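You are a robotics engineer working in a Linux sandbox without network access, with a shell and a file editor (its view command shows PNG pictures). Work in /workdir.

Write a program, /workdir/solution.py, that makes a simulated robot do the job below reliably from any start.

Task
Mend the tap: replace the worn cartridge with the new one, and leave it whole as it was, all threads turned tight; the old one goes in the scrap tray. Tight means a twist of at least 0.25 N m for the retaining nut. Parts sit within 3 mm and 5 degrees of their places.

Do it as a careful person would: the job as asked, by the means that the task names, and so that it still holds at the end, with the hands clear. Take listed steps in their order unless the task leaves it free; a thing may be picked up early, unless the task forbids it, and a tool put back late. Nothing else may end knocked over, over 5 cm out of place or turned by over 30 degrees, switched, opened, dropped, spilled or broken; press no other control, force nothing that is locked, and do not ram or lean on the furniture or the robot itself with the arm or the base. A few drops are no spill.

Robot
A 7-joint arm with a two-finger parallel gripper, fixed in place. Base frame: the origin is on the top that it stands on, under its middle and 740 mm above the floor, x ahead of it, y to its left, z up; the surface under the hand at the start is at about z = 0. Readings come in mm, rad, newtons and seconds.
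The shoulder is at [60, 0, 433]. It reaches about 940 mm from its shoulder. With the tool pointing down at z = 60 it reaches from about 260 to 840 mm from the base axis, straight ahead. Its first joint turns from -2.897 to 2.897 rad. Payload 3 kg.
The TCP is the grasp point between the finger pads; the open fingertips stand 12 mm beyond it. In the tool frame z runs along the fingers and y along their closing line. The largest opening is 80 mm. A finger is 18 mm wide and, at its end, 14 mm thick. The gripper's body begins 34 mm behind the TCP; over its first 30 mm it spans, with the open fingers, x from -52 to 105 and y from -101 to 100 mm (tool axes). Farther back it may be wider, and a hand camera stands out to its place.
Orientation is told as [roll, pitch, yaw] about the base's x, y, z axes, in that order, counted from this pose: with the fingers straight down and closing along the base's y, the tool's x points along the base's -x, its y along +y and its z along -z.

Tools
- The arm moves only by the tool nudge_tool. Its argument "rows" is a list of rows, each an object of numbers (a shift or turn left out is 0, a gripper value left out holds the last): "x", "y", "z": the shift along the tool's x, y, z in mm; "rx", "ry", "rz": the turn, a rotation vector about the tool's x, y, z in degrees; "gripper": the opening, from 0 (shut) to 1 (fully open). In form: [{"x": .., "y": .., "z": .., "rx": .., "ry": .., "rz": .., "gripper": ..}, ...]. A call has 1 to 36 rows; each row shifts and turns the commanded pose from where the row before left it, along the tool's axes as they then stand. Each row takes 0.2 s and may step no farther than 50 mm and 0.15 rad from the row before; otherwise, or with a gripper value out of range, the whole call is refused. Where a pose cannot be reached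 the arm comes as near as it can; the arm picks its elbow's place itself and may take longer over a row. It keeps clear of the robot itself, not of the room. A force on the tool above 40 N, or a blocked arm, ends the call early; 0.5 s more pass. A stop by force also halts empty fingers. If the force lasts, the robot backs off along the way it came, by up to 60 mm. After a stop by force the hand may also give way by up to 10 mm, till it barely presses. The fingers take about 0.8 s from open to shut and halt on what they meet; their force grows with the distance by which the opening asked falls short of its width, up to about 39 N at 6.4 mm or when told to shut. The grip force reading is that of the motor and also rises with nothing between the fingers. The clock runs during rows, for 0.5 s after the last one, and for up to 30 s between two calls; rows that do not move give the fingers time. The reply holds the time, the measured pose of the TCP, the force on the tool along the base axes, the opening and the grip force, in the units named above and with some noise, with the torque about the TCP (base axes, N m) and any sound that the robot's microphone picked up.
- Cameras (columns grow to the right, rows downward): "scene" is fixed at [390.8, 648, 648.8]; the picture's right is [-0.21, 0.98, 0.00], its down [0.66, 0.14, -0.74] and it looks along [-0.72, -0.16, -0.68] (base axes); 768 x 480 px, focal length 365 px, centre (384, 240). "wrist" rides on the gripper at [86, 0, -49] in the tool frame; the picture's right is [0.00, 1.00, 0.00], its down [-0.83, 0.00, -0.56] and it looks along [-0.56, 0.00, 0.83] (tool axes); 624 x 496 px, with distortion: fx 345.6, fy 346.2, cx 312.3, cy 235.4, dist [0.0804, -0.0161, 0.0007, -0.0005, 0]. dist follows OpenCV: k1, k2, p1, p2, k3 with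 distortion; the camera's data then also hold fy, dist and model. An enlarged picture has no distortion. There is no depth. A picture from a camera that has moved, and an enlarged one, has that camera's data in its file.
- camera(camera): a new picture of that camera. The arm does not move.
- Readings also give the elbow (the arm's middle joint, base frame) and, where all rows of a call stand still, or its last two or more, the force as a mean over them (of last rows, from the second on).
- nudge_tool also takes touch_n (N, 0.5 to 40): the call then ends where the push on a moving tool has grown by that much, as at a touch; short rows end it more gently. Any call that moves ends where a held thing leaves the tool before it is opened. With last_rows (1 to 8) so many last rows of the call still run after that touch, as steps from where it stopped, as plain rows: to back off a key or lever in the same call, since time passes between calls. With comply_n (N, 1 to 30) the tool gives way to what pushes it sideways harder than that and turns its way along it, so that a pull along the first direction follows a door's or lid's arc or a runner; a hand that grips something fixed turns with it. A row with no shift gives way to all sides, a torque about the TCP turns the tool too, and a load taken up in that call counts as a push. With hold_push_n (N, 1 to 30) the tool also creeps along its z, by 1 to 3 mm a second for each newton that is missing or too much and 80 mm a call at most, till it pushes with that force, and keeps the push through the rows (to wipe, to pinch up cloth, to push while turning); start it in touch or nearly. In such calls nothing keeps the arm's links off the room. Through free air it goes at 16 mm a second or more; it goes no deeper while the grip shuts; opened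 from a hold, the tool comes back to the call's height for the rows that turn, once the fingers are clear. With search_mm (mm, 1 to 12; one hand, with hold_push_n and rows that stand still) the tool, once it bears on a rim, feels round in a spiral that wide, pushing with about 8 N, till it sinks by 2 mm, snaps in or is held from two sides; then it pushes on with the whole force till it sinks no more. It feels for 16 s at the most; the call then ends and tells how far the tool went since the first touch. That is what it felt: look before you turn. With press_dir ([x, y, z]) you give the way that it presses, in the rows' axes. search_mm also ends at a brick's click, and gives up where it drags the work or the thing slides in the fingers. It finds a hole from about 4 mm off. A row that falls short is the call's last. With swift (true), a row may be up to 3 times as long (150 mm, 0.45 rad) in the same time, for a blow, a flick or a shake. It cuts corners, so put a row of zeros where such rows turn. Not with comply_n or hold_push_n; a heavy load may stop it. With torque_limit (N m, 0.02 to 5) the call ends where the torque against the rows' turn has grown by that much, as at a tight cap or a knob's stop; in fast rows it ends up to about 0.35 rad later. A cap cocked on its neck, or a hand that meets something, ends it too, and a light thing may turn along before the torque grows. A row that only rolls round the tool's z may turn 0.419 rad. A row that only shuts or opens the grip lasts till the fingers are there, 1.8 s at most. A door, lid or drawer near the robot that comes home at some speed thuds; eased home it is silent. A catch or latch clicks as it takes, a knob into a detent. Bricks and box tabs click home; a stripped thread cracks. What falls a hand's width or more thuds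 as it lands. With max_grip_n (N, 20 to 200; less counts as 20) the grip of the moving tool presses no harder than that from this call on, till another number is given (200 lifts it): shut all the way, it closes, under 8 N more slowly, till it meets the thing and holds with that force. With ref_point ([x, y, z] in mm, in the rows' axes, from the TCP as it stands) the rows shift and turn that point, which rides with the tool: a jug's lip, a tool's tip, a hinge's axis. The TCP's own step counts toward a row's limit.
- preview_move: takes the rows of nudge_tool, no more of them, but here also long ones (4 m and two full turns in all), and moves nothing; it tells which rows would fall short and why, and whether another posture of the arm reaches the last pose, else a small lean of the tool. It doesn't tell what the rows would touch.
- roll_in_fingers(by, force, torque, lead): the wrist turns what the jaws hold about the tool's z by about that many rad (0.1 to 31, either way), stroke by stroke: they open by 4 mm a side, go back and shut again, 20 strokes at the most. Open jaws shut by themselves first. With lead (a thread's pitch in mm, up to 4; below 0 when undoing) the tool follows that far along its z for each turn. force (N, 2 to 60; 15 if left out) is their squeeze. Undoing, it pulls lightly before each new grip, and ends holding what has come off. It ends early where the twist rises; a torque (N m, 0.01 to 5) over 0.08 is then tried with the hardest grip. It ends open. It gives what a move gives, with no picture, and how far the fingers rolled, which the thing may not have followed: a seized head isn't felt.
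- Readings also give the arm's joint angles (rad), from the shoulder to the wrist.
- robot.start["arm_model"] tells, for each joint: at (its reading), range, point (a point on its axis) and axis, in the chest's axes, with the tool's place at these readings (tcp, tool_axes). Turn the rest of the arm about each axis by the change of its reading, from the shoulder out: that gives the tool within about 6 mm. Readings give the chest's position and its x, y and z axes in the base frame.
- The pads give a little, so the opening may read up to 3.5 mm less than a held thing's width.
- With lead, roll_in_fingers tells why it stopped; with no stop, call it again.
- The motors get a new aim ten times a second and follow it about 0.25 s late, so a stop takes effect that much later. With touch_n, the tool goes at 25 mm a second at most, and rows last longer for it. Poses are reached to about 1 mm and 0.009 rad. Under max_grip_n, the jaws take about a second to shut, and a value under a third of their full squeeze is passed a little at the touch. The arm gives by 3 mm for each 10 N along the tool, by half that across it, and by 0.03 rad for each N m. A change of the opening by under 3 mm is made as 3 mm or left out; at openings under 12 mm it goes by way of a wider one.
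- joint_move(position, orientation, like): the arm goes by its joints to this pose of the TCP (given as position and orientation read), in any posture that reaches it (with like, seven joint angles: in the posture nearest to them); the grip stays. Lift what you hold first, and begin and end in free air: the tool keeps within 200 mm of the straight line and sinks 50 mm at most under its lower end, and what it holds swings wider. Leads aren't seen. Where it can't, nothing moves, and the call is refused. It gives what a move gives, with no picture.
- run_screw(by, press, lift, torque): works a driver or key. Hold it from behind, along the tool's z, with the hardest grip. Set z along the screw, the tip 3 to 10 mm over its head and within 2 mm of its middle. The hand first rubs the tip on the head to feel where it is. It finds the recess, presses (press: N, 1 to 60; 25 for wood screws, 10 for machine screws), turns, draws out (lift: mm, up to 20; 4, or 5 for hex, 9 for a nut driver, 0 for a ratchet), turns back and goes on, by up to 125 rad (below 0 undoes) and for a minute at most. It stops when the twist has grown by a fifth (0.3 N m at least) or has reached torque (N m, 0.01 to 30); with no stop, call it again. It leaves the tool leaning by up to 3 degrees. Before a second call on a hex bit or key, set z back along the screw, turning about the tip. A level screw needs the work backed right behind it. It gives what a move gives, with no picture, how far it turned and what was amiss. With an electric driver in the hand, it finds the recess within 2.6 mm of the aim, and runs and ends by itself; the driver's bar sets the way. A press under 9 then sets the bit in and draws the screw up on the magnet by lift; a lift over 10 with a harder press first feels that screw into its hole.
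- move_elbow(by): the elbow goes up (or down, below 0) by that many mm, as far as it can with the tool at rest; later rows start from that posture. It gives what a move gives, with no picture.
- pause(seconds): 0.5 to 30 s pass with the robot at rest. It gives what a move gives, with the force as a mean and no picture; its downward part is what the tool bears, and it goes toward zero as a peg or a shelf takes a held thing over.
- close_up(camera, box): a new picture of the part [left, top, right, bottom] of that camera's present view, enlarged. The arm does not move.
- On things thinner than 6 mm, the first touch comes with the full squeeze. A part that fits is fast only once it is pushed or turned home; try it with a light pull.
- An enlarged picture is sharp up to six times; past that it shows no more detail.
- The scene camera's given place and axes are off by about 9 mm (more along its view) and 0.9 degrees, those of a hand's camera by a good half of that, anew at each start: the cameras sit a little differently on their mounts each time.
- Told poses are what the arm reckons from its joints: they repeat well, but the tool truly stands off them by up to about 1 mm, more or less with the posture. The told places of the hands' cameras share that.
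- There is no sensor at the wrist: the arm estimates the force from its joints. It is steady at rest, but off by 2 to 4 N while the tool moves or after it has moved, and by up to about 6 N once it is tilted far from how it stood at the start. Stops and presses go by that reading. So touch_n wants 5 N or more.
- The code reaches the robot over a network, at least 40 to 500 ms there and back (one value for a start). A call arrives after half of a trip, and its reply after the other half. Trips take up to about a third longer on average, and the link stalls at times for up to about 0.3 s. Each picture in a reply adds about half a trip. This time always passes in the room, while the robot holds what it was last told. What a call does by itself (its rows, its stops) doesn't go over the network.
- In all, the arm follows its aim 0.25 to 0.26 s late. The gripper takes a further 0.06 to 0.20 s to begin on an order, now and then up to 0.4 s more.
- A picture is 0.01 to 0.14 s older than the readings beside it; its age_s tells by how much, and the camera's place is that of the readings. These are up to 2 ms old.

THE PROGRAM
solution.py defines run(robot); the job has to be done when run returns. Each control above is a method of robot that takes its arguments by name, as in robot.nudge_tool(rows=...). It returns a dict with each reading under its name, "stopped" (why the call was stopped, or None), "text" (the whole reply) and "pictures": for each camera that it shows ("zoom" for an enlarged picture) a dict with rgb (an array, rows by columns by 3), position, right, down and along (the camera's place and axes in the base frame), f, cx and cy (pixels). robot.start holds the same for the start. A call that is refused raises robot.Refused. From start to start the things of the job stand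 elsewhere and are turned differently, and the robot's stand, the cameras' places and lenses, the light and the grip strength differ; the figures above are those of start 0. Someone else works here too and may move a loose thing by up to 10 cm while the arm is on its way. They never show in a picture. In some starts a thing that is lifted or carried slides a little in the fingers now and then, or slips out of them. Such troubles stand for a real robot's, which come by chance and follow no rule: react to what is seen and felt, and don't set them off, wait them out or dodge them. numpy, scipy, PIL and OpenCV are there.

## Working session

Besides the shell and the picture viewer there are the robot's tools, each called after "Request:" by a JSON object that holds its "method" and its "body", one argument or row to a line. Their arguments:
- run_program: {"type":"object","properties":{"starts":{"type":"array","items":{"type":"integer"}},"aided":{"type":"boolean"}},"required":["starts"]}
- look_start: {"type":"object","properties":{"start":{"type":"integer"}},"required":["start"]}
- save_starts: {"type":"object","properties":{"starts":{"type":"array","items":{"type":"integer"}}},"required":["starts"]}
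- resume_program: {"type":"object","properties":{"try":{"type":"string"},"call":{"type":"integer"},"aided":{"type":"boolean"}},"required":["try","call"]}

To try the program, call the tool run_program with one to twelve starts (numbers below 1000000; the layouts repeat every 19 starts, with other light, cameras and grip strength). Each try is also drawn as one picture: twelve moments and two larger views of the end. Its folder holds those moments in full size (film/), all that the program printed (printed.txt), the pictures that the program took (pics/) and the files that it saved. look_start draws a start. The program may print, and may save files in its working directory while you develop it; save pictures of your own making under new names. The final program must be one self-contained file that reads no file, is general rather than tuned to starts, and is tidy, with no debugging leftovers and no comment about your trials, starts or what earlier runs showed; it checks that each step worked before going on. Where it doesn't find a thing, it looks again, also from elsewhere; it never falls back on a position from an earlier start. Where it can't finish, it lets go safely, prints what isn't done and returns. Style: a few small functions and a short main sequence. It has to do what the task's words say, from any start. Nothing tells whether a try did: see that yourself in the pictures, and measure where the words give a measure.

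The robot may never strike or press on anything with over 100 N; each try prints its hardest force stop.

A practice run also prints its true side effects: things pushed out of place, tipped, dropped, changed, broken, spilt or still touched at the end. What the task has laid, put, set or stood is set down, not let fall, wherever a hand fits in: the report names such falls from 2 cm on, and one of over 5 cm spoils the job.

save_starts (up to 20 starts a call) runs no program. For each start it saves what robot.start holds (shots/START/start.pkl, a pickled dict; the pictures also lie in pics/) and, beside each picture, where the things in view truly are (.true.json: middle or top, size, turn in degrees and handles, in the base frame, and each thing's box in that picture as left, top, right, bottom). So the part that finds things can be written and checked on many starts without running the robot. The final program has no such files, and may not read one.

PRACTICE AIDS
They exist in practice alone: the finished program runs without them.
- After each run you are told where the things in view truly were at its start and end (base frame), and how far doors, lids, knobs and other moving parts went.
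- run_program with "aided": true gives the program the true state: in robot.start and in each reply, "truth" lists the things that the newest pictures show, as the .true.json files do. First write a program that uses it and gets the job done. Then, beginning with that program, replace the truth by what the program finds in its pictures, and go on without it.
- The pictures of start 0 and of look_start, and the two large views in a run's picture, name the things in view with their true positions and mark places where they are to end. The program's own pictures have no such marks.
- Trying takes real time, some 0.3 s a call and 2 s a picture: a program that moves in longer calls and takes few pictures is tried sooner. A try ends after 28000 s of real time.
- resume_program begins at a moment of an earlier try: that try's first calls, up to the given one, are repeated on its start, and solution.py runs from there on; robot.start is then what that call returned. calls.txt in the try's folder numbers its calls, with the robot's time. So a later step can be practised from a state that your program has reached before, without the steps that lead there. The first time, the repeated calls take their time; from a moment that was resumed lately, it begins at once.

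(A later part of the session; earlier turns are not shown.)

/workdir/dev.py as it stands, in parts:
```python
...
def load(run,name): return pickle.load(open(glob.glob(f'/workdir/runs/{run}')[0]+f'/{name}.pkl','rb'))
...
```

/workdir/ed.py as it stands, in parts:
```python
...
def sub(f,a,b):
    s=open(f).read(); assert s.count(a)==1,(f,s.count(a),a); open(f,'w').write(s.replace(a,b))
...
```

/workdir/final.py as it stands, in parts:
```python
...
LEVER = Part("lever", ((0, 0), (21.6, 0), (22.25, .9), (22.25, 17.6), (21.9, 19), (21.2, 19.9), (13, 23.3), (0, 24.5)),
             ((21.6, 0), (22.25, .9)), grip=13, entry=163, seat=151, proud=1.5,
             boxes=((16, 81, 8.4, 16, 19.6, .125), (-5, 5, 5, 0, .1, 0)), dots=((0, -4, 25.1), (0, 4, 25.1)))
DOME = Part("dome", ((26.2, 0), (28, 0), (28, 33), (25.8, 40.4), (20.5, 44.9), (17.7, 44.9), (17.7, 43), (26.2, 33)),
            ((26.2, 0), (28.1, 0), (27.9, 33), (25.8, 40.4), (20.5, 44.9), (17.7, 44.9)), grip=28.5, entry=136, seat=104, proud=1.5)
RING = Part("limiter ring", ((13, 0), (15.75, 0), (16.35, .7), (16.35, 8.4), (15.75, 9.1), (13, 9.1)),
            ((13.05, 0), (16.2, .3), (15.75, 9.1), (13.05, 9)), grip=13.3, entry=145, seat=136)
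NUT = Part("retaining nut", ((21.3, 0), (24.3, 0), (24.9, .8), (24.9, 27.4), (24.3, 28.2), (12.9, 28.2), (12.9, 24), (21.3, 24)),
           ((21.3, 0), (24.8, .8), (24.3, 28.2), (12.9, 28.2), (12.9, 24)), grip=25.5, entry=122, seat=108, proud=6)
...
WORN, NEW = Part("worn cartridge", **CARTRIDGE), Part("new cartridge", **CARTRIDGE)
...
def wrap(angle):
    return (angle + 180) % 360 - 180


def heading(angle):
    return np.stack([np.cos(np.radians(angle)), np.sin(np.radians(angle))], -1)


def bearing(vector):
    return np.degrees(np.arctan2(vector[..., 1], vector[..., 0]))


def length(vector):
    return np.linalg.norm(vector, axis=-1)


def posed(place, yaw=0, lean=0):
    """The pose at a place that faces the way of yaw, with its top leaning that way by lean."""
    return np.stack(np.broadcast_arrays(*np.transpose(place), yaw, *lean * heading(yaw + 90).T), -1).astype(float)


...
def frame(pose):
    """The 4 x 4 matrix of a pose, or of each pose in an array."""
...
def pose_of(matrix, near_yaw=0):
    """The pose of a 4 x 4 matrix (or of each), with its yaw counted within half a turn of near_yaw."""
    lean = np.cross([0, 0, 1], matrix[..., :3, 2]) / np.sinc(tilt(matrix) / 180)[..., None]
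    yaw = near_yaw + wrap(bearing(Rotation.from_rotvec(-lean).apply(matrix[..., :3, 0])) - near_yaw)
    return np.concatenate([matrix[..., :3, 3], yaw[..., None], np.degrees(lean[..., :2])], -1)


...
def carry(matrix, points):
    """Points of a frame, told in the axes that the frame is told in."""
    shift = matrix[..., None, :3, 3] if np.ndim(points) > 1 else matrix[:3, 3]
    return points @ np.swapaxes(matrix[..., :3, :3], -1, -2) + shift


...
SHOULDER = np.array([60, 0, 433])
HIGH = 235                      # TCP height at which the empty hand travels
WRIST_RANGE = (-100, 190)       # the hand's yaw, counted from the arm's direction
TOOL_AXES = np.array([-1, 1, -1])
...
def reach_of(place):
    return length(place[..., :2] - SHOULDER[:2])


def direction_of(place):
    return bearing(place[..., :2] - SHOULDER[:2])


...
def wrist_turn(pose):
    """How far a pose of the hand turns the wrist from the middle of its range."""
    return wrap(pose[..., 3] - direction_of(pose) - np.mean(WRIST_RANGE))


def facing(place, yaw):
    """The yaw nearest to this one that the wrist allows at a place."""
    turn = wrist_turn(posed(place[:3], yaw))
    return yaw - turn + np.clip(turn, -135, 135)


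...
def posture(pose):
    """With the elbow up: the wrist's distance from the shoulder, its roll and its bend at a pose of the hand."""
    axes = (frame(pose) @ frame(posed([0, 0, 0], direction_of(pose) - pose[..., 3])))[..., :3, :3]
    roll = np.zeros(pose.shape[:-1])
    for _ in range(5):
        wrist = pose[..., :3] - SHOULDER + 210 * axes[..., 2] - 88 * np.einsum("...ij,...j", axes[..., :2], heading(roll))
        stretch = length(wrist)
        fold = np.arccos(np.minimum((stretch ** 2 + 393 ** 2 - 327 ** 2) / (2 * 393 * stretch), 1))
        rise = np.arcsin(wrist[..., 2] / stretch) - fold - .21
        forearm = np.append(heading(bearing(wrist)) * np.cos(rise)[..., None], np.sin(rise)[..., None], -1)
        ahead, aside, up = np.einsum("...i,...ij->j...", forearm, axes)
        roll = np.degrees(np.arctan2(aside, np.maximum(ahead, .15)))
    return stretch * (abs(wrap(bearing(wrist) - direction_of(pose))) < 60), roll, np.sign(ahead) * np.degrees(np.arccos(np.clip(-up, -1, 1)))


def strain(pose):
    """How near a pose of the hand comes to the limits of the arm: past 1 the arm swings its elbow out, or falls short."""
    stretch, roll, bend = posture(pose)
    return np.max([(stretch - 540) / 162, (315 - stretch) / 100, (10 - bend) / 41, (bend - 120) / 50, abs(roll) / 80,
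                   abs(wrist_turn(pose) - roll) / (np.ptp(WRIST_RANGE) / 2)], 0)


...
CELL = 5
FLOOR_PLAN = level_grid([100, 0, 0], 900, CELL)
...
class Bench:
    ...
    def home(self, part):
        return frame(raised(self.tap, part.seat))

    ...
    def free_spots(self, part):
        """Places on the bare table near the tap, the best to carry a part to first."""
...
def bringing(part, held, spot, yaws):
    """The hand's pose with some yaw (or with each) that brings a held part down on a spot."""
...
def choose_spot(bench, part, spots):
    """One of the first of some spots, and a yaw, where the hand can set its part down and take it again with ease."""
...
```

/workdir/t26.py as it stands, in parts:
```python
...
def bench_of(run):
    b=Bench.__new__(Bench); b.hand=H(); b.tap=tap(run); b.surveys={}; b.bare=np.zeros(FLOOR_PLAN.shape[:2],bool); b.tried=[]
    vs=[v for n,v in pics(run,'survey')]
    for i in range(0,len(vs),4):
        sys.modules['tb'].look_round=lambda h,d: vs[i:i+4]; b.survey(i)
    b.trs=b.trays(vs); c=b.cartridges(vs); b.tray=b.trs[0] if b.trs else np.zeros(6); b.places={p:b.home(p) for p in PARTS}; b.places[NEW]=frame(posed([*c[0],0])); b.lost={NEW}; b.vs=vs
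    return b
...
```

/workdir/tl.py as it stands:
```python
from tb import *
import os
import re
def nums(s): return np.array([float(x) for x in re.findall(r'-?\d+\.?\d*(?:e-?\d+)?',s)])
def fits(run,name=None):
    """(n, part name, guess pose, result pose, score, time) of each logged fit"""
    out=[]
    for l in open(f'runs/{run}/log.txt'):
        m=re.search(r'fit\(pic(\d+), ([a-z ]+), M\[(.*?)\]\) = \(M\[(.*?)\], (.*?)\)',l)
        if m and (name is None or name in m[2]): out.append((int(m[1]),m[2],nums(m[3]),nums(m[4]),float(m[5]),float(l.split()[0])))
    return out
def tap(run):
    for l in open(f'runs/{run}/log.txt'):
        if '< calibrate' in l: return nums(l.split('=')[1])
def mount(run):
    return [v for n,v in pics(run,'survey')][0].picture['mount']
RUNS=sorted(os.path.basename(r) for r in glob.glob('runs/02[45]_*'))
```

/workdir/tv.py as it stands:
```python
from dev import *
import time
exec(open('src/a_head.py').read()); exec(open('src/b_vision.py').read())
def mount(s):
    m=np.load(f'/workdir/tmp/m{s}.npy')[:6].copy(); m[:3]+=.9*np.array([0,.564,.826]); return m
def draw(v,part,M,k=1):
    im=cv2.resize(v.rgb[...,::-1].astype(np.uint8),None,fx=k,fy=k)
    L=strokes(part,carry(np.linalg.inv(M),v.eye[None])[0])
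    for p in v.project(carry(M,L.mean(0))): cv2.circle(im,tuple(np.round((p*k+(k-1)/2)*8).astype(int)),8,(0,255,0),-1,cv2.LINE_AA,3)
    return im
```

View /workdir/runs/034_start101/film.png

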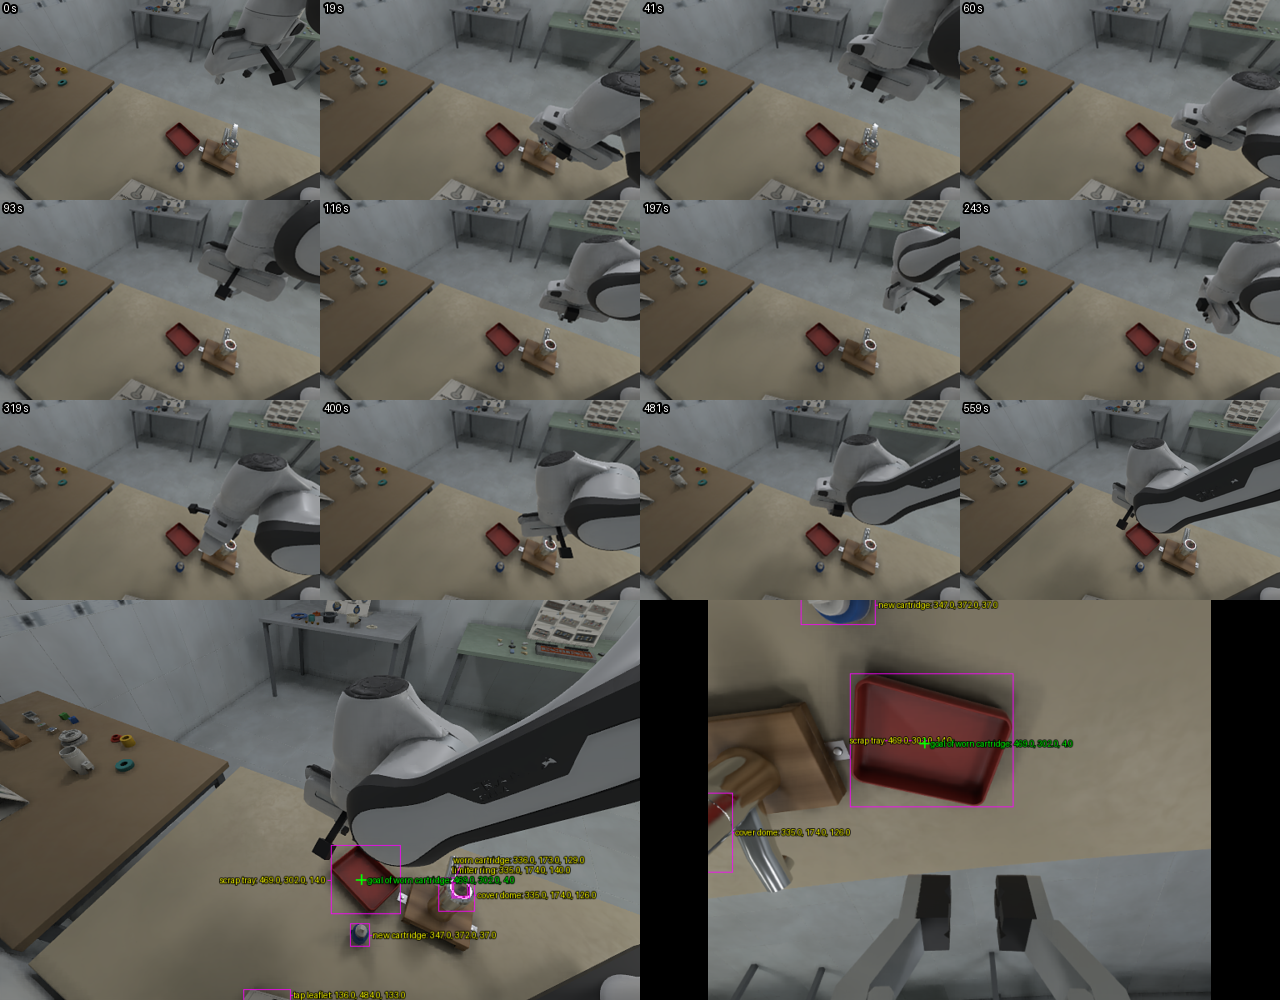

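```bash
cd /workdir; ls runs/034_start101 runs/034_start101/film; sed -n 30,75p runs/034_start101/calls.txt | cut -c1-220
```

```text
runs/034_start101:
calls.txt
film
film.png
pics
printed.txt
solution.py

runs/034_start101/film:
00_0s.png
01_19s.png
02_41s.png
03_60s.png
04_93s.png
05_116s.png
06_197s.png
07_243s.png
08_319s.png
09_400s.png
10_481s.png
11_559s.png
30 40.9 s close_up
31 44.0 s nudge_tool
32 44.1 s close_up
33 45.7 s nudge_tool
34 48.5 s nudge_tool
35 49.3 s nudge_tool
36 51.5 s nudge_tool
37 52.3 s nudge_tool
38 54.2 s nudge_tool
39 56.0 s nudge_tool
40 56.8 s nudge_tool
41 56.9 s close_up
42 60.3 s preview_move
43 60.4 s preview_move
44 60.6 s preview_move
45 60.7 s preview_move
46 60.9 s preview_move
47 61.1 s preview_move
48 61.4 s preview_move
49 61.6 s preview_move
50 62.2 s nudge_tool
51 63.2 s nudge_tool
52 64.6 s nudge_tool
53 65.8 s nudge_tool
54 70.0 s nudge_tool
55 70.1 s close_up
56 70.3 s close_up
57 73.1 s nudge_tool
58 73.2 s close_up
59 73.4 s close_up
60 76.2 s nudge_tool
61 76.3 s close_up
62 76.5 s close_up
63 93.4 s nudge_tool
64 93.5 s close_up
65 96.8 s nudge_tool
66 96.9 s close_up
67 100.1 s nudge_tool
68 100.2 s close_up
69 103.4 s nudge_tool
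70 103.5 s close_up
71 110.2 s nudge_tool
72 110.3 s close_up
73 110.5 s close_up
74 113.3 s nudge_tool
75 113.4 s close_up
```

```bash
cd /workdir; ls runs/034_start101/pics | head -60 | tr '\n' ' '; python3 - <<'E'
import json,glob
for f in sorted(glob.glob('runs/034_start101/pics/*.json'))[14:24]:
    d=json.load(open(f)); print(f[-22:], {k:(v if not isinstance(v,list) else [round(x,2) for x in v]) for k,v in d.items() if k in('position','along')})
E
cat t38.py; python3 t38.py | tail -50
```

```text
000_scene.json 000_scene.png 000_wrist.json 000_wrist.png 002_zoom.json 002_zoom.png 003_zoom.json 003_zoom.png 004_zoom.json 004_zoom.png 007_zoom.json 007_zoom.png 009_zoom.json 009_zoom.png 011_zoom.json 011_zoom.png 014_zoom.json 014_zoom.png 016_zoom.json 016_zoom.png 019_zoom.json 019_zoom.png 021_zoom.json 021_zoom.png 023_zoom.json 023_zoom.png 026_zoom.json 026_zoom.png 031_zoom.json 031_zoom.png 033_zoom.json 033_zoom.png 036_zoom.json 036_zoom.png 038_zoom.json 038_zoom.png 049_zoom.json 049_zoom.png 065_zoom.json 065_zoom.png 066_zoom.json 066_zoom.png 069_zoom.json 069_zoom.png 070_zoom.json 070_zoom.png 072_zoom.json 072_zoom.png 073_zoom.json 073_zoom.png 076_zoom.json 076_zoom.png 078_zoom.json 078_zoom.png 081_zoom.json 081_zoom.png 083_zoom.json 083_zoom.png 086_zoom.json 086_zoom.png 101/pics/031_zoom.json {'position': [377.1, 303.5, 424.0], 'along': [0.3, -0.48, -0.83]}
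101/pics/033_zoom.json {'position': [350.6, 183.9, 423.7], 'along': [0.47, 0.3, -0.83]}
101/pics/036_zoom.json {'position': [469.0, 157.6, 423.9], 'along': [-0.3, 0.47, -0.83]}
101/pics/038_zoom.json {'position': [495.6, 276.4, 424.2], 'along': [-0.47, -0.3, -0.83]}
101/pics/049_zoom.json {'position': [396.3, 114.7, 242.8], 'along': [-0.4, 0.39, -0.83]}
101/pics/065_zoom.json {'position': [259.7, 193.7, 327.6], 'along': [0.42, -0.02, -0.91]}
101/pics/066_zoom.json {'position': [259.7, 193.5, 327.7], 'along': [0.42, -0.02, -0.91]}
101/pics/069_zoom.json {'position': [352.1, 74.5, 322.3], 'along': [0.0, 0.49, -0.87]}
101/pics/070_zoom.json {'position': [352.0, 74.6, 322.3], 'along': [0.0, 0.49, -0.87]}
101/pics/072_zoom.json {'position': [441.6, 107.5, 314.1], 'along': [-0.47, 0.3, -0.83]}
import re,glob,sys
for f in sorted(glob.glob('runs/02[1-9]*/log.txt')+glob.glob('runs/03*/log.txt')):
    L=open(f).read().split('\n'); tap=[l for l in L if '< calibrate' in l]
    for i,l in enumerate(L):
        if 'Trying again, as a part slipped' in l:
            part=[re.search(r'> (?:do|pick_up|take_off)\((.*?)\)',x) for x in L[:i]]; part=[m[1] for m in part if m][-1]
            ctx=[x.strip().split('> ')[1].split('(')[0] for x in L[:i] if '> ' in x][-2:]
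            mv=[x for x in L[:i] if 'nudge' in x or 'move_e' in x][-1]; pos=re.search(r'\[(.*?)\]',mv)[1].split()[:3]
            tr=[m[0] for x in L[i:i+400] for m in [re.search(r'\| '+part.split()[-1]+r' \[[^|]*',x)] if m][:2]
            print(f.split('/')[1],l.split()[0],part,ctx,pos,'tap',tap[0].split('[')[1].split()[:2] if tap else '',tr[-1:] )
028_start51 59.2 lever ['grasp', 'set_down'] ['342.1', '420.7', '194.5'] tap ['334.44', '243.65'] ['| lever [384.0, 523.0, 227.0] y-106 t94 z199.0']
028_start51 471.9 worn cartridge ['hover', 'grasp'] ['335.', '244.8', '220.3'] tap ['334.44', '243.65'] ['| cartridge [522.0, 353.0, 296.0] y43 t0 z259.0']
028_start54 75.5 lever ['grasp', 'set_down'] ['403.2', '18.1', '194.2'] tap ['410.76', '-114.32'] ['| lever [288.0, 43.0, 12.0] y54 t176 z-7.0']
028_start54 175.5 lever ['grasp', 'draw_back'] ['343.5', '18.', '75.4'] tap ['410.76', '-114.32'] ['| lever [307.0, 63.0, 223.0] y54 t177 z204.0']
028_start54 675.6 worn cartridge ['grasp', 'draw_back'] ['369.8', '75.2', '108.9'] tap ['410.76', '-114.32'] ['| cartridge [587.0, -45.0, 297.0] y-36 t0 z260.0']
028_start54 925.3 worn cartridge ['watch', 'set_down'] ['622.1', '-20.7', '131.9'] tap ['410.76', '-114.32'] ['| cartridge [472.0, 30.0, 199.0] y-79 t1 z162.0']
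028_start54 963.8 worn cartridge ['grasp', 'draw_back'] ['474.', '31.', '102.4'] tap ['410.76', '-114.32'] []
028_start56 127.1 limiter ring ['grasp', 'set_down'] ['216.7', '568.5', '195.'] tap ['370.84', '533.72'] ['| ring [246.0, 562.0, 5.0] y-144 t0 z0.0']
028_start56 165.1 limiter ring ['grasp', 'draw_back'] ['239.1', '556.2', '70.4'] tap ['370.84', '533.72'] ['| ring [238.0, 563.0, 223.0] y-151 t3 z217.0']
030_start64 393.4 new cartridge ['grasp', 'draw_back'] ['287.', '202.6', '110.8'] tap ['371.88', '139.84'] ['| cartridge [503.0, 58.0, 209.0] y-94 t1 z172.0']
030_start73 255.4 retaining nut ['bite', 'set_down'] ['476.1', '-269.6', '235.6'] tap ['409.35', '-114.89'] ['| nut [478.0, -273.0, 194.0] y55 t0 z180.0']
031_start72 93.2 lever ['grasp', 'set_down'] ['400.5', '524.7', '94.'] tap ['300.24', '603.98'] ['| lever [307.0, 454.0, 12.0] y176 t176 z-7.0 ']
031_start72 429.2 retaining nut ['bite', 'set_down'] ['146.6', '615.8', '136.6'] tap ['300.24', '603.98'] ['| nut [144.0, 614.0, 14.0] y-113 t0 z0.0']
031_start80 67.9 lever ['grasp', 'set_down'] ['386.3', '-60.5', '194.4'] tap ['408.22', '-164.52'] ['| lever [316.0, -42.0, 15.0] y-89 t0 z0.0 ']
031_start88 321.1 worn cartridge ['hover', 'grasp'] ['405.7', '103.3', '146.9'] tap ['405.42', '103.8'] ['| cartridge [251.0, 241.0, 201.0] y135 t0 z164.0']
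031_start88 570.3 retaining nut ['grasp', 'draw_back'] ['461.8', '-62.', '206.7'] tap ['405.42', '103.8'] ['| nut [561.0, 59.0, 194.0] y18 t0 z180.0']
031_start93 136.2 limiter ring ['grasp', 'set_down'] ['279.6', '210.8', '82.6'] tap ['213.86', '358.65'] ['| ring [276.0, 209.0, 185.0] y25 t0 z180.0']
```

```bash
cd /workdir; cp solution.py tmp/final_v1.py; cat > solution.py <<'E'
def run(robot):
    print(robot.start["text"][:900])
    r = robot.camera(camera="scene")
E
python3 - <<'E'
from PIL import Image
ims=[Image.open('/workdir/runs/034_start101/'+f).convert('RGB').resize((624,420)) for f in ('pics/049_zoom.png','film/03_60s.png','pics/038_zoom.png','pics/065_zoom.png')]
W=Image.new('RGB',(1248,840))
for i,m in enumerate(ims): W.paste(m,(624*(i%2),420*(i//2)))
W.save('/workdir/tmp/a.png')
E
```

```text
(no output)
```

Request:
{"method": "resume_program", "body": {
  "try": "034_start101",
  "call": 50,
  "aided": true
}}

```text
start 101: the program ran to its end; ended at 62 s after 1 calls; force stops 0; side effects: tap lever on the floor; picture: runs/035_start101/film.png
truly, at the start (base frame, mm): new cartridge middle [347.0, 372.0, 37.0], turned 140.0 degrees; cover dome middle [335.0, 174.0, 126.0], turned 45.0 degrees; mixer lever middle [356.0, 153.0, 167.0], turned 45.0 degrees; scrap tray top [469.0, 302.0, 4.0], turned -158.0 degrees; scrap tray middle [469.0, 302.0, 14.0], turned -158.0 degrees
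truly, at the end (base frame, mm): new cartridge middle [347.0, 372.0, 37.0], turned 140.0 degrees; limiter ring middle [335.0, 174.0, 140.0], turned 45.0 degrees; retaining nut middle [335.0, 174.0, 122.0], turned 45.0 degrees; cover dome middle [335.0, 174.0, 126.0], turned 45.0 degrees; worn cartridge middle [336.0, 173.0, 129.0], turned 45.0 degrees; scrap tray top [469.0, 302.0, 4.0], turned -158.0 degrees; scrap tray middle [469.0, 302.0, 14.0], turned -158.0 degrees; tap leaflet middle [167.0, 477.0, 133.0], turned 52.0 degrees
time_s: 62.2
position: [342.6, 175.5, 194.8]
orientation: [0.0, 0.0, 2.349]
ft_force: [-0.7, -0.7, 0.5]
torque: [0.07, -0.01, -0.06]
finger_gap: 0.0
gripper_force: 26.0
joint angles: [0.799, -0.047, -0.257, 2.932, -0.051, 0.257, -1.759]
elbow: [119.9, 32.1, 752.0]
joints allow a turn about the tool's z of: [3.84, -1.92]
chest position: [-0.1, -0.1, 432.8]
chest axes: [[1.0, 0.0, 0.0], [0.0, 1.0, 0.0], [0.0, 0.0, 1.0]]
stopped in row 1: the held thing left the tool; the commanded pose is now the measured one
```

View /workdir/tmp/a.png

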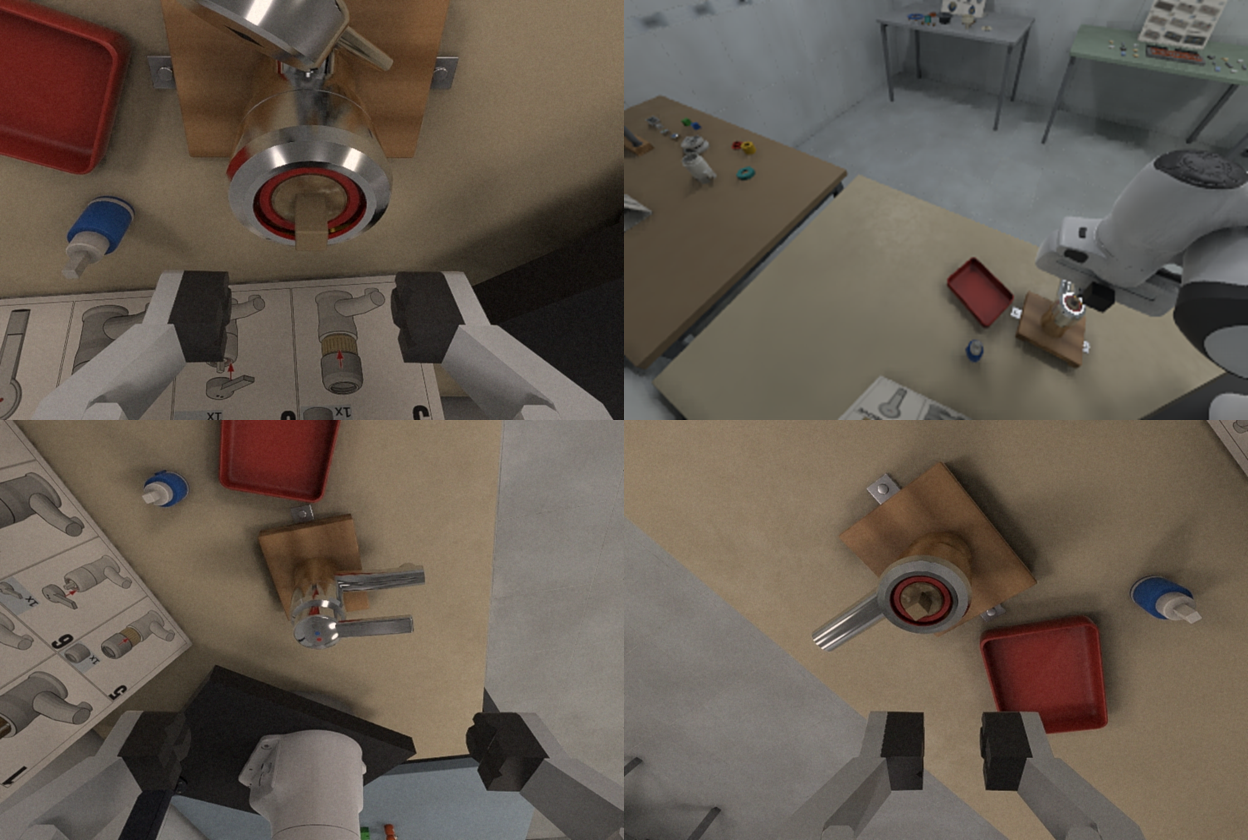

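```bash
cd /workdir; cp tmp/final_v1.py solution.py; cat t27.py; echo ------; cat t28.py; echo -----; cat t26.py tb.py | head -80
```

```text
from t26 import *
R=RUNS+sorted(os.path.basename(r) for r in glob.glob('runs/026*'))
def nominal(run):
    b=bench_of(run); out=[]; t0=time.time()
    for part in (LEVER,DOME,RING,NUT):
        yaw=facing(b.tap,b.tap[3]+180) if part is LEVER else direction_of(b.tap)+45
        b.hand.held=np.linalg.inv(frame(posed([*b.tap[:2],part.seat+part.grip],yaw)))@b.home(part)
        spot,yaw=choose_spot(b,part,b.free_spots(part)); b.places[part]=frame(bringing(part,b.hand.held,spot,yaw))@b.hand.held
        out.append('%d/%d'%(length(spot-b.tap[:3]),wrist_turn(posed(spot,yaw))))
    b.hand.held=along(-WORN.grip); spot,yaw=choose_spot(b,WORN,carry(frame(b.tray), lattice((0, -25, 25), (0, -10, 10), [TRAY_FLOOR])))
    b.places[WORN]=frame(posed(spot)); out.append('tray r%d lean%d'%(reach_of(spot),0))
    for part in (NEW,NUT,RING,DOME,LEVER):
        g=choose_grip(b,part); h=np.linalg.inv(frame(g))@b.places[part]
        out.append('%s %d t%d f%d'%(part.name[-4:],fits_for_tap(b,part,h),tilt(h),bearing(-h[:2,0])*part.keyed)+(' r%d'%reach_of(g) if part is NEW else '')); b.places[part]=b.home(part)
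    return run[4:]+' '+' | '.join(out)+' %.0fs'%(time.time()-t0)
def safe(run):
    try: return nominal(run)
    except Trouble as e: return run+' '+str(e)
if __name__=='__main__':
    from multiprocessing import Pool
    with Pool(2) as p: print('\n'.join(p.map(safe,R,1)))
------
from t26 import *
from scipy.spatial import cKDTree
R=RUNS+sorted(os.path.basename(r) for r in glob.glob('runs/026*'))
def rest(part,kind,xy,yaw,rng):
    if kind=='up': M=frame(posed([0,0,0],yaw))
    elif kind=='down': M=frame(posed([0,0,0],yaw,176 if part is LEVER else 180))
    else:
        sg=rng.choice([-1,1]); roll=(90*sg-10*sg) if part is LEVER else rng.uniform(-120,120)+180
        M=frame(posed([0,0,0],yaw,90 if kind=='side' else 119))@frame(posed([0,0,0],roll))
    M[:3,3]=np.r_[xy-M[:2,2]*part.height/2,-carry(M,part.skin)[:,2].min()]
    return M
CASES=[(LEVER,'up'),(LEVER,'down'),(LEVER,'side'),(LEVER,'119'),(DOME,'up'),(DOME,'down'),(DOME,'side'),(RING,'up'),(NUT,'up'),(NUT,'down'),(NUT,'side'),(NEW,'up'),(NEW,'side'),(NEW,'side')]
def job(i):
    rng=np.random.default_rng(i); run=R[rng.integers(len(R))]; b=bench_of(run); part,kind=CASES[i%len(CASES)]
    for p in PARTS[:min(PARTS.index(part),4)]:
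        b.hand.held=along(-p.grip)@frame(posed([0,0,0],180)); spot,yaw=choose_spot(b,p,b.free_spots(p)); b.places[p]=frame(posed(spot,yaw+180))
    if part is NEW: b.places.pop(WORN,None)
    P=b.obstacles(part); tree=cKDTree(P[:,:2])
    while 1:
        xy=b.tap[:2]+rng.uniform(45,240)*heading(rng.uniform(0,360)); M=rest(part,kind,xy,rng.uniform(0,360),rng)
        loc=carry(np.linalg.inv(frame(b.tap)),np.r_[xy,0]); g=30 if abs(loc[0])<50 and abs(loc[1])<63 else 0
        if (abs(carry(np.linalg.inv(frame(b.tray)),np.r_[xy,0]))[:2]<[70,50]).all(): g=4
        if loc[0]>200 or reach_of(xy)<170 or (abs(xy-[-27,47])<180).all(): continue
        M[2,3]+=g; S=carry(M,part.skin); Q=P[P[:,2]>g+1]
        if cKDTree(Q[:,:2]).query(S[:,:2])[0].min()>4: break
    b.places[part]=M; out='%d %s %s %s d%d g%d r%d:'%(i,run[9:],part.name[-5:],kind,length(xy-b.tap[:2]),g,reach_of(xy)); t0=time.time()
    try:
        for k in range(5):
            b.tried.clear(); gr=choose_grip(b,part); h=b.hand.held=np.linalg.inv(frame(gr))@b.places[part]
            out+=' grip L%d a%d'%(tilt(frame(gr)),tilt(h))
            if fits_for_tap(b,part,h): return 'OK '+out+' %.0fs'%(time.time()-t0)
            spot,yaw=choose_spot(b,part,b.free_spots(part)); M=frame(bringing(part,h,spot,yaw))@h; t=tilt(M); out+=' put t%d d%d'%(t,length(spot-b.tap[:3]))
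            if t<45: M=frame(posed(spot,pose_of(M)[3]))
            elif t<135:
                M[:3,:3]=Rotation.from_rotvec(np.cross([0,0,1],M[:3,2])/np.sin(np.radians(t))*(90-t),degrees=True).as_matrix()@M[:3,:3]; M[2,3]-=carry(M,part.skin)[:,2].min()
            b.places[part]=M
        return 'LOOP '+out
    except Trouble as e: return 'FAIL '+out+' '+str(e)[:14]
if __name__=='__main__':
    from multiprocessing import Pool
    I=[int(a) for a in sys.argv[1:]] or range(140)
    with Pool(2) as p: print('\n'.join(p.map(job,I,1)))
-----
from tl import *
import sys
class H:
    def can_reach(s,p): return True
def bench_of(run):
    b=Bench.__new__(Bench); b.hand=H(); b.tap=tap(run); b.surveys={}; b.bare=np.zeros(FLOOR_PLAN.shape[:2],bool); b.tried=[]
    vs=[v for n,v in pics(run,'survey')]
    for i in range(0,len(vs),4):
        sys.modules['tb'].look_round=lambda h,d: vs[i:i+4]; b.survey(i)
    b.trs=b.trays(vs); c=b.cartridges(vs); b.tray=b.trs[0] if b.trs else np.zeros(6); b.places={p:b.home(p) for p in PARTS}; b.places[NEW]=frame(posed([*c[0],0])); b.lost={NEW}; b.vs=vs
    return b
if __name__=='__main__':
  ims=[]
  for run in RUNS+sorted(os.path.basename(r) for r in glob.glob('runs/026*')):
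    b=bench_of(run); T=[t for v in b.vs for t in v.picture['truth'] if 'tray' in t['name']][0]; c=T.get('top',T.get('centre'))
    one=[b.trays([v]) for v in b.vs]
    print(run[4:],len(b.trs),(b.tray[:2]-c[:2]).round(),round(wrap(2*(b.tray[3]-T['yaw']))/2),[((o[0][:2]-c[:2]).round().tolist(),round(wrap(2*(o[0][3]-T['yaw']))/2)) for o in one if o])
    if len(ims)<8:
        P=b.obstacles(None,b.tap+[*(-60*heading(b.tap[3])),0,0,0,0]); im=np.dstack([b.bare*np.uint8(90)]*3).copy()
        S,m=b.free_spots(NUT)
        for p,k in zip(S,m): im[tuple(((p-FLOOR_PLAN[0,0])[:2]/CELL).astype(int))]=(255,np.clip((k-m.max()+15)*17,0,255),0)
        for p in P: im[tuple(((p-FLOOR_PLAN[0,0])[:2]/CELL).astype(int))]=(0,min(255,int(p[2]*1.5)),255)
        i,j=((b.tap[:2]-FLOOR_PLAN[0,0,:2])/CELL).astype(int); ims.append(cv2.resize(cv2.getRectSubPix(im,(160,160),(int(j),int(i))),None,fx=3,fy=3,interpolation=0))
  cv2.imwrite('tmp/a.png',np.vstack([np.hstack(ims[:4]),np.hstack(ims[4:])]))
from tv import *
for f in ('c_hand','d_bench','e_job'): exec(open(f'src/{f}.py').read())
def pic(run,n):
    P=pickle.load(open(f'/workdir/runs/{run}/p{n}.pkl','rb')); P['rgb']=cv2.imdecode(P['rgb'],1)
    H=np.eye(4); H[:3,:3]=Rotation.from_euler('xyz',P['ori']).as_matrix(); H[:3,3]=P['tcp']; P['H']=H
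    return View(P,P['mount'])
def pics(run,where=None):
    import re
    for n in sorted(int(re.findall(r'p(\d+)\.pkl',f)[0]) for f in glob.glob(f'/workdir/runs/{run}/p*.pkl')):
        v=pic(run,n)
        if where is None or where in v.picture['stack']: yield n,v
BYNAME={p.name:p for p in PARTS}
def true(v,name=None):
    T=[t for t in v.picture['truth'] or [] if (name or v.picture['part']) in t['name'] and 'centre' in t]
    return T[0] if T else None
```

```bash
cd /workdir; export OMP_NUM_THREADS=1; time python3 t28.py > tmp/t28.txt 2>&1; grep -c ^OK tmp/t28.txt; grep -v ^OK tmp/t28.txt | cut -c1-150
```

```text
112
FAIL 2 4 lever side d103 g0 r468: the hand canno
FAIL 3 4 lever 119 d63 g30 r322: the hand canno
FAIL 8 15 g nut up d117 g0 r751: the hand canno
FAIL 15 7 lever down d112 g0 r263: the hand canno
FAIL 27 19 ridge side d106 g0 r453: the hand canno
FAIL 29 7 lever down d143 g0 r207: the hand canno
FAIL 31 1 lever 119 d58 g30 r340: the hand canno
FAIL 37 23 g nut down d174 g4 r516: the hand canno
FAIL 38 25 g nut side d122 g0 r217: the hand canno
FAIL 40 1 ridge side d224 g0 r240: the hand canno
FAIL 46 34 dome up d227 g0 r840: the hand canno
FAIL 58 34 lever side d209 g0 r851: the hand canno
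FAIL 66 7 g nut side d180 g0 r520: the hand canno
FAIL 73 4 lever 119 d56 g30 r338: the hand canno
FAIL 82 15 ridge side d65 g30 r631: the hand canno
FAIL 83 17 ridge side d53 g30 r340: the hand canno
FAIL 86 7 lever side d116 g0 r344: the hand canno
FAIL 88 34 dome up d182 g4 r466: the hand canno
FAIL 93 7 g nut down d150 g0 r241: the hand canno
FAIL 98 29 lever up d61 g30 r273: the hand canno
FAIL 100 17 lever side d179 g0 r569: the hand canno
FAIL 101 29 lever 119 d234 g0 r198: the hand canno
FAIL 111 33 ridge side d122 g0 r433: the hand canno
FAIL 116 25 dome up d143 g0 r181: the hand canno
FAIL 120 29 g nut up d56 g30 r284: the hand canno
FAIL 125 32 ridge side d141 g0 r374: the hand canno
FAIL 131 33 dome down d162 g0 r184: the hand canno
FAIL 136 8 g nut side d58 g30 r454: the hand canno
real	6m35.825s
user	13m3.398s
sys	0m1.032s
```

```bash
cd /workdir; export OMP_NUM_THREADS=1; cat > t40.py <<'E'
from t26 import *
R=RUNS+sorted(os.path.basename(r) for r in glob.glob('runs/026*'))
def nominal(run):
    b=bench_of(run); out=[]; inv=np.linalg.inv(frame(b.tap))
    ray=np.array([b.bare[tuple(((carry(frame(b.tap),[x,y,0])-FLOOR_PLAN[0,0])[:2]/CELL).astype(int))] for y in (-100,100) for x in range(100,400,5)]).reshape(2,-1)
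    edge=100+5*np.max(np.nonzero(ray.any(0)))
    for part in (LEVER,DOME,RING,NUT):
        yaw=facing(b.tap,b.tap[3]+180) if part is LEVER else direction_of(b.tap)+45
        b.hand.held=np.linalg.inv(frame(posed([*b.tap[:2],part.seat+part.grip],yaw)))@b.home(part)
        spot,yaw=choose_spot(b,part,b.free_spots(part)); b.places[part]=frame(bringing(part,b.hand.held,spot,yaw))@b.hand.held
        p=pose_of(inv@b.places[part]); out.append('%4d %4d'%tuple(p[:2])+(' h%4d'%p[3] if part is LEVER else ''))
    return '%-8s r%d edge %d tray %4d %4d new %4d %4d sh %4d %4d| '%(run[9:],reach_of(b.tap),edge,*carry(inv,b.tray[:3])[:2],*(inv@b.places[NEW])[:2,3],*carry(inv,SHOULDER)[:2])+' | '.join(out)
if __name__=='__main__':
    from multiprocessing import Pool
    with Pool(2) as p: print('\n'.join(p.map(nominal,R,1)))
E
python3 t40.py
```

```text
multiprocessing.pool.RemoteTraceback: 
"""
Traceback (most recent call last):
  File "/workdir/t40.py", line 5, in nominal
    ray=np.array([b.bare[tuple(((carry(frame(b.tap),[x,y,0])-FLOOR_PLAN[0,0])[:2]/CELL).astype(int))] for y in (-100,100) for x in range(100,400,5)]).reshape(2,-1)
                  ~~~~~~^^^^^^^^^^^^^^^^^^^^^^^^^^^^^^^^^^^^^^^^^^^^^^^^^^^^^^^^^^^^^^^^^^^^^^^^^^^^^
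IndexError: index 361 is out of bounds for axis 1 with size 361
"""

The above exception was the direct cause of the following exception:

Traceback (most recent call last):
  File "/workdir/t40.py", line 15, in <module>
    with Pool(2) as p: print('\n'.join(p.map(nominal,R,1)))
                                       ~~~~~^^^^^^^^^^^^^
IndexError: index 361 is out of bounds for axis 1 with size 361
```

```bash
cd /workdir; export OMP_NUM_THREADS=1; sed -i 's/\[:2\]\/CELL).astype(int))\]/[:2]\/CELL).astype(int).clip(0,360))]/' t40.py; python3 t40.py
```

```text
19       r365 edge 220 tray  -33  374 new -108  178 sh  -53 -361|   61  163 h  29 |  136   88 |   16  208 | -133   43
21       r398 edge 215 tray   -2  169 new  -78  301 sh -263 -298|  141  -93 h -74 |  141  101 | -143  101 | -173  161
20       r386 edge 215 tray   26  225 new  -71  382 sh -119 -367|  119  106 h  30 | -124   74 |  -71  149 |  173  -52
22       r601 edge 215 tray -108  118 new  -49  273 sh  -56  598| -127  -87 h-155 |   31  156 | -180  -34 |  137  114
23       r386 edge 215 tray  -98  125 new -106  264 sh -164 -350|   89  140 h  30 |  149   65 |   44  185 |  150  -84
24       r410 edge 215 tray  -83  193 new   45  244 sh -213 -350|  145 -100 h -74 |  130  109 | -139   49 |   55  139
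25       r324 edge 215 tray    5  184 new -120  142 sh  -69 -317|  137  146 h -14 |  148   72 | -158   39 |  148  241
27       r438 edge 210 tray -112  122 new   79  115 sh -264 -349|  154  -84 h -59 |  110 -144 |   19  230 |   94  245
29       r334 edge 210 tray -111  262 new   60  167 sh -106 -316| -102  125 h -90 |  151   82 | -155   72 |   46  294
30       r368 edge 215 tray  -51  223 new  -64  374 sh  -22 -368| -163   63 h   0 |  133  105 |   90  190 | -131  -10
31       r360 edge 215 tray -125  128 new   64  279 sh -169 -318|  111  114 h  30 |   26  156 |  143   61 |  175  -55
32       r368 edge 215 tray   25  242 new  -67  427 sh  -21 -368|  155   84 h  45 | -120   84 |  -56  148 |  102  137
33       r339 edge 215 tray   52  187 new -173  189 sh -121 -316|  162   92 h   0 | -145   61 |  -81  273 |  -81  125
34       r648 edge 215 tray  -40  187 new   -2  341 sh -257  595| -125  -15 h 156 | -125 -100 | -157   79 |  128   90
1        r386 edge 215 tray   25  224 new  -70  386 sh -120 -366|  139  107 h  15 | -125   75 |  -72  149 |  171  -50
10       r335 edge 210 tray -111  263 new   57  169 sh -105 -318| -102  123 h -90 |  152   81 | -155   70 |   35  303
12       r361 edge 215 tray -125  128 new   69  282 sh -171 -318|  112  112 h  29 |   48  154 |  143   59 |  154  -78
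14       r341 edge 215 tray   51  187 new -175  186 sh -120 -319|  160   91 h   0 | -125   80 |  -73  282 |  161  -77
15       r651 edge 215 tray  -39  186 new   -1  344 sh -256  598| -136   -2 h 171 | -136  -87 | -136   61 |  118  103
17       r390 edge 220 tray  -98  148 new   56  120 sh -152 -359|  157  -89 h -74 |  171   60 |   51  255 | -143    0
2        r399 edge 215 tray   -3  171 new  -78  301 sh -264 -298|  140  -94 h -75 |  140  100 | -144  101 | -173  161
4        r386 edge 215 tray  -99  123 new -106  265 sh -162 -350|   59  156 h  30 |  134   96 |  150  -83 |   29  230
5        r412 edge 215 tray  -84  194 new   44  248 sh -214 -352|  145  -86 h -59 |  130  108 | -139   62 |   55  138
6        r326 edge 215 tray    3  185 new -118  144 sh  -72 -318|  135  144 h -14 |  178   59 |  146  219 | -139   38
7        r340 edge 215 tray  -48  161 new  -94   -7 sh -121 -318|  106  145 h   0 |  159   71 |   95  240 |   95  304
8        r439 edge 215 tray -112  122 new   75  119 sh -263 -351|  140 -100 h -74 |    5  228 |  170   49 |   80 -145
```

```bash
cd /workdir; cp -r src tmp/src_v4; cat ed.py; python3 - <<'E'
from ed import *
sub(C,'''WRIST_RANGE = (-100, 190) ''','''FOLDED = 218                    # the wrist comes no nearer to the shoulder
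WRIST_RANGE = (-100, 190) ''')
sub(C,'''    """With the elbow up: the wrist's distance from the shoulder, its roll and its bend at a pose of the hand."""''','''    """With the elbow up: the wrist's place from the shoulder, its roll and its bend at a pose of the hand."""''')
sub(C,'''    return stretch * (abs(wrap(bearing(wrist) - direction_of(pose))) < 60), roll, np.sign(ahead) * np.degrees(np.arccos(np.clip(-up, -1, 1)))
''','''    return wrist, roll, np.sign(ahead) * np.degrees(np.arccos(np.clip(-up, -1, 1)))
''')
sub(C,'''    stretch, roll, bend = posture(pose)
    return np.max([(stretch - 540) / 162, (315 - stretch) / 100, (10 - bend) / 41, (bend - 120) / 50, abs(roll) / 80,
                   abs(wrist_turn(pose) - roll) / (np.ptp(WRIST_RANGE) / 2)], 0)
''','''    wrist, roll, bend = posture(pose)
    return np.max([(length(wrist) - 540) / 162, 1 + (FOLDED - length(wrist)) / 100, (10 - bend) / 41, (bend - 120) / 50,
                   abs(wrap(bearing(wrist) - direction_of(pose))) / 60, abs(roll) / 80,
                   abs(wrist_turn(pose) - roll) / (np.ptp(WRIST_RANGE) / 2)], 0)


def kept_off(poses):
    """Some poses, moved out from the shoulder where the arm does not fold so far."""
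    wrist, outward = posture(poses)[0], posed(np.zeros(3), direction_of(poses), 1)[..., [0, 0, 0, 0, 0, 0]]
    outward[..., :2] = heading(direction_of(poses))
    ahead = (wrist * outward[..., :3]).sum(-1)
    lack = np.sqrt(np.maximum((FOLDED + 1) ** 2 - length(wrist) ** 2 + ahead ** 2, 0)) - ahead
    return poses + outward * np.maximum(lack, 0)[..., None]
''')
E
```

```text
A,B,C,D,E,G=('/workdir/src/'+n for n in('a_head.py','b_vision.py','c_hand.py','d_bench.py','e_job.py','debug.py'))
def sub(f,a,b):
    s=open(f).read(); assert s.count(a)==1,(f,s.count(a),a); open(f,'w').write(s.replace(a,b))
def cut(f,a,b,new):
    s=open(f).read(); i=s.index(a); j=s.index(b,i+1) if b else len(s); open(f,'w').write(s[:i]+new+s[j:])
```

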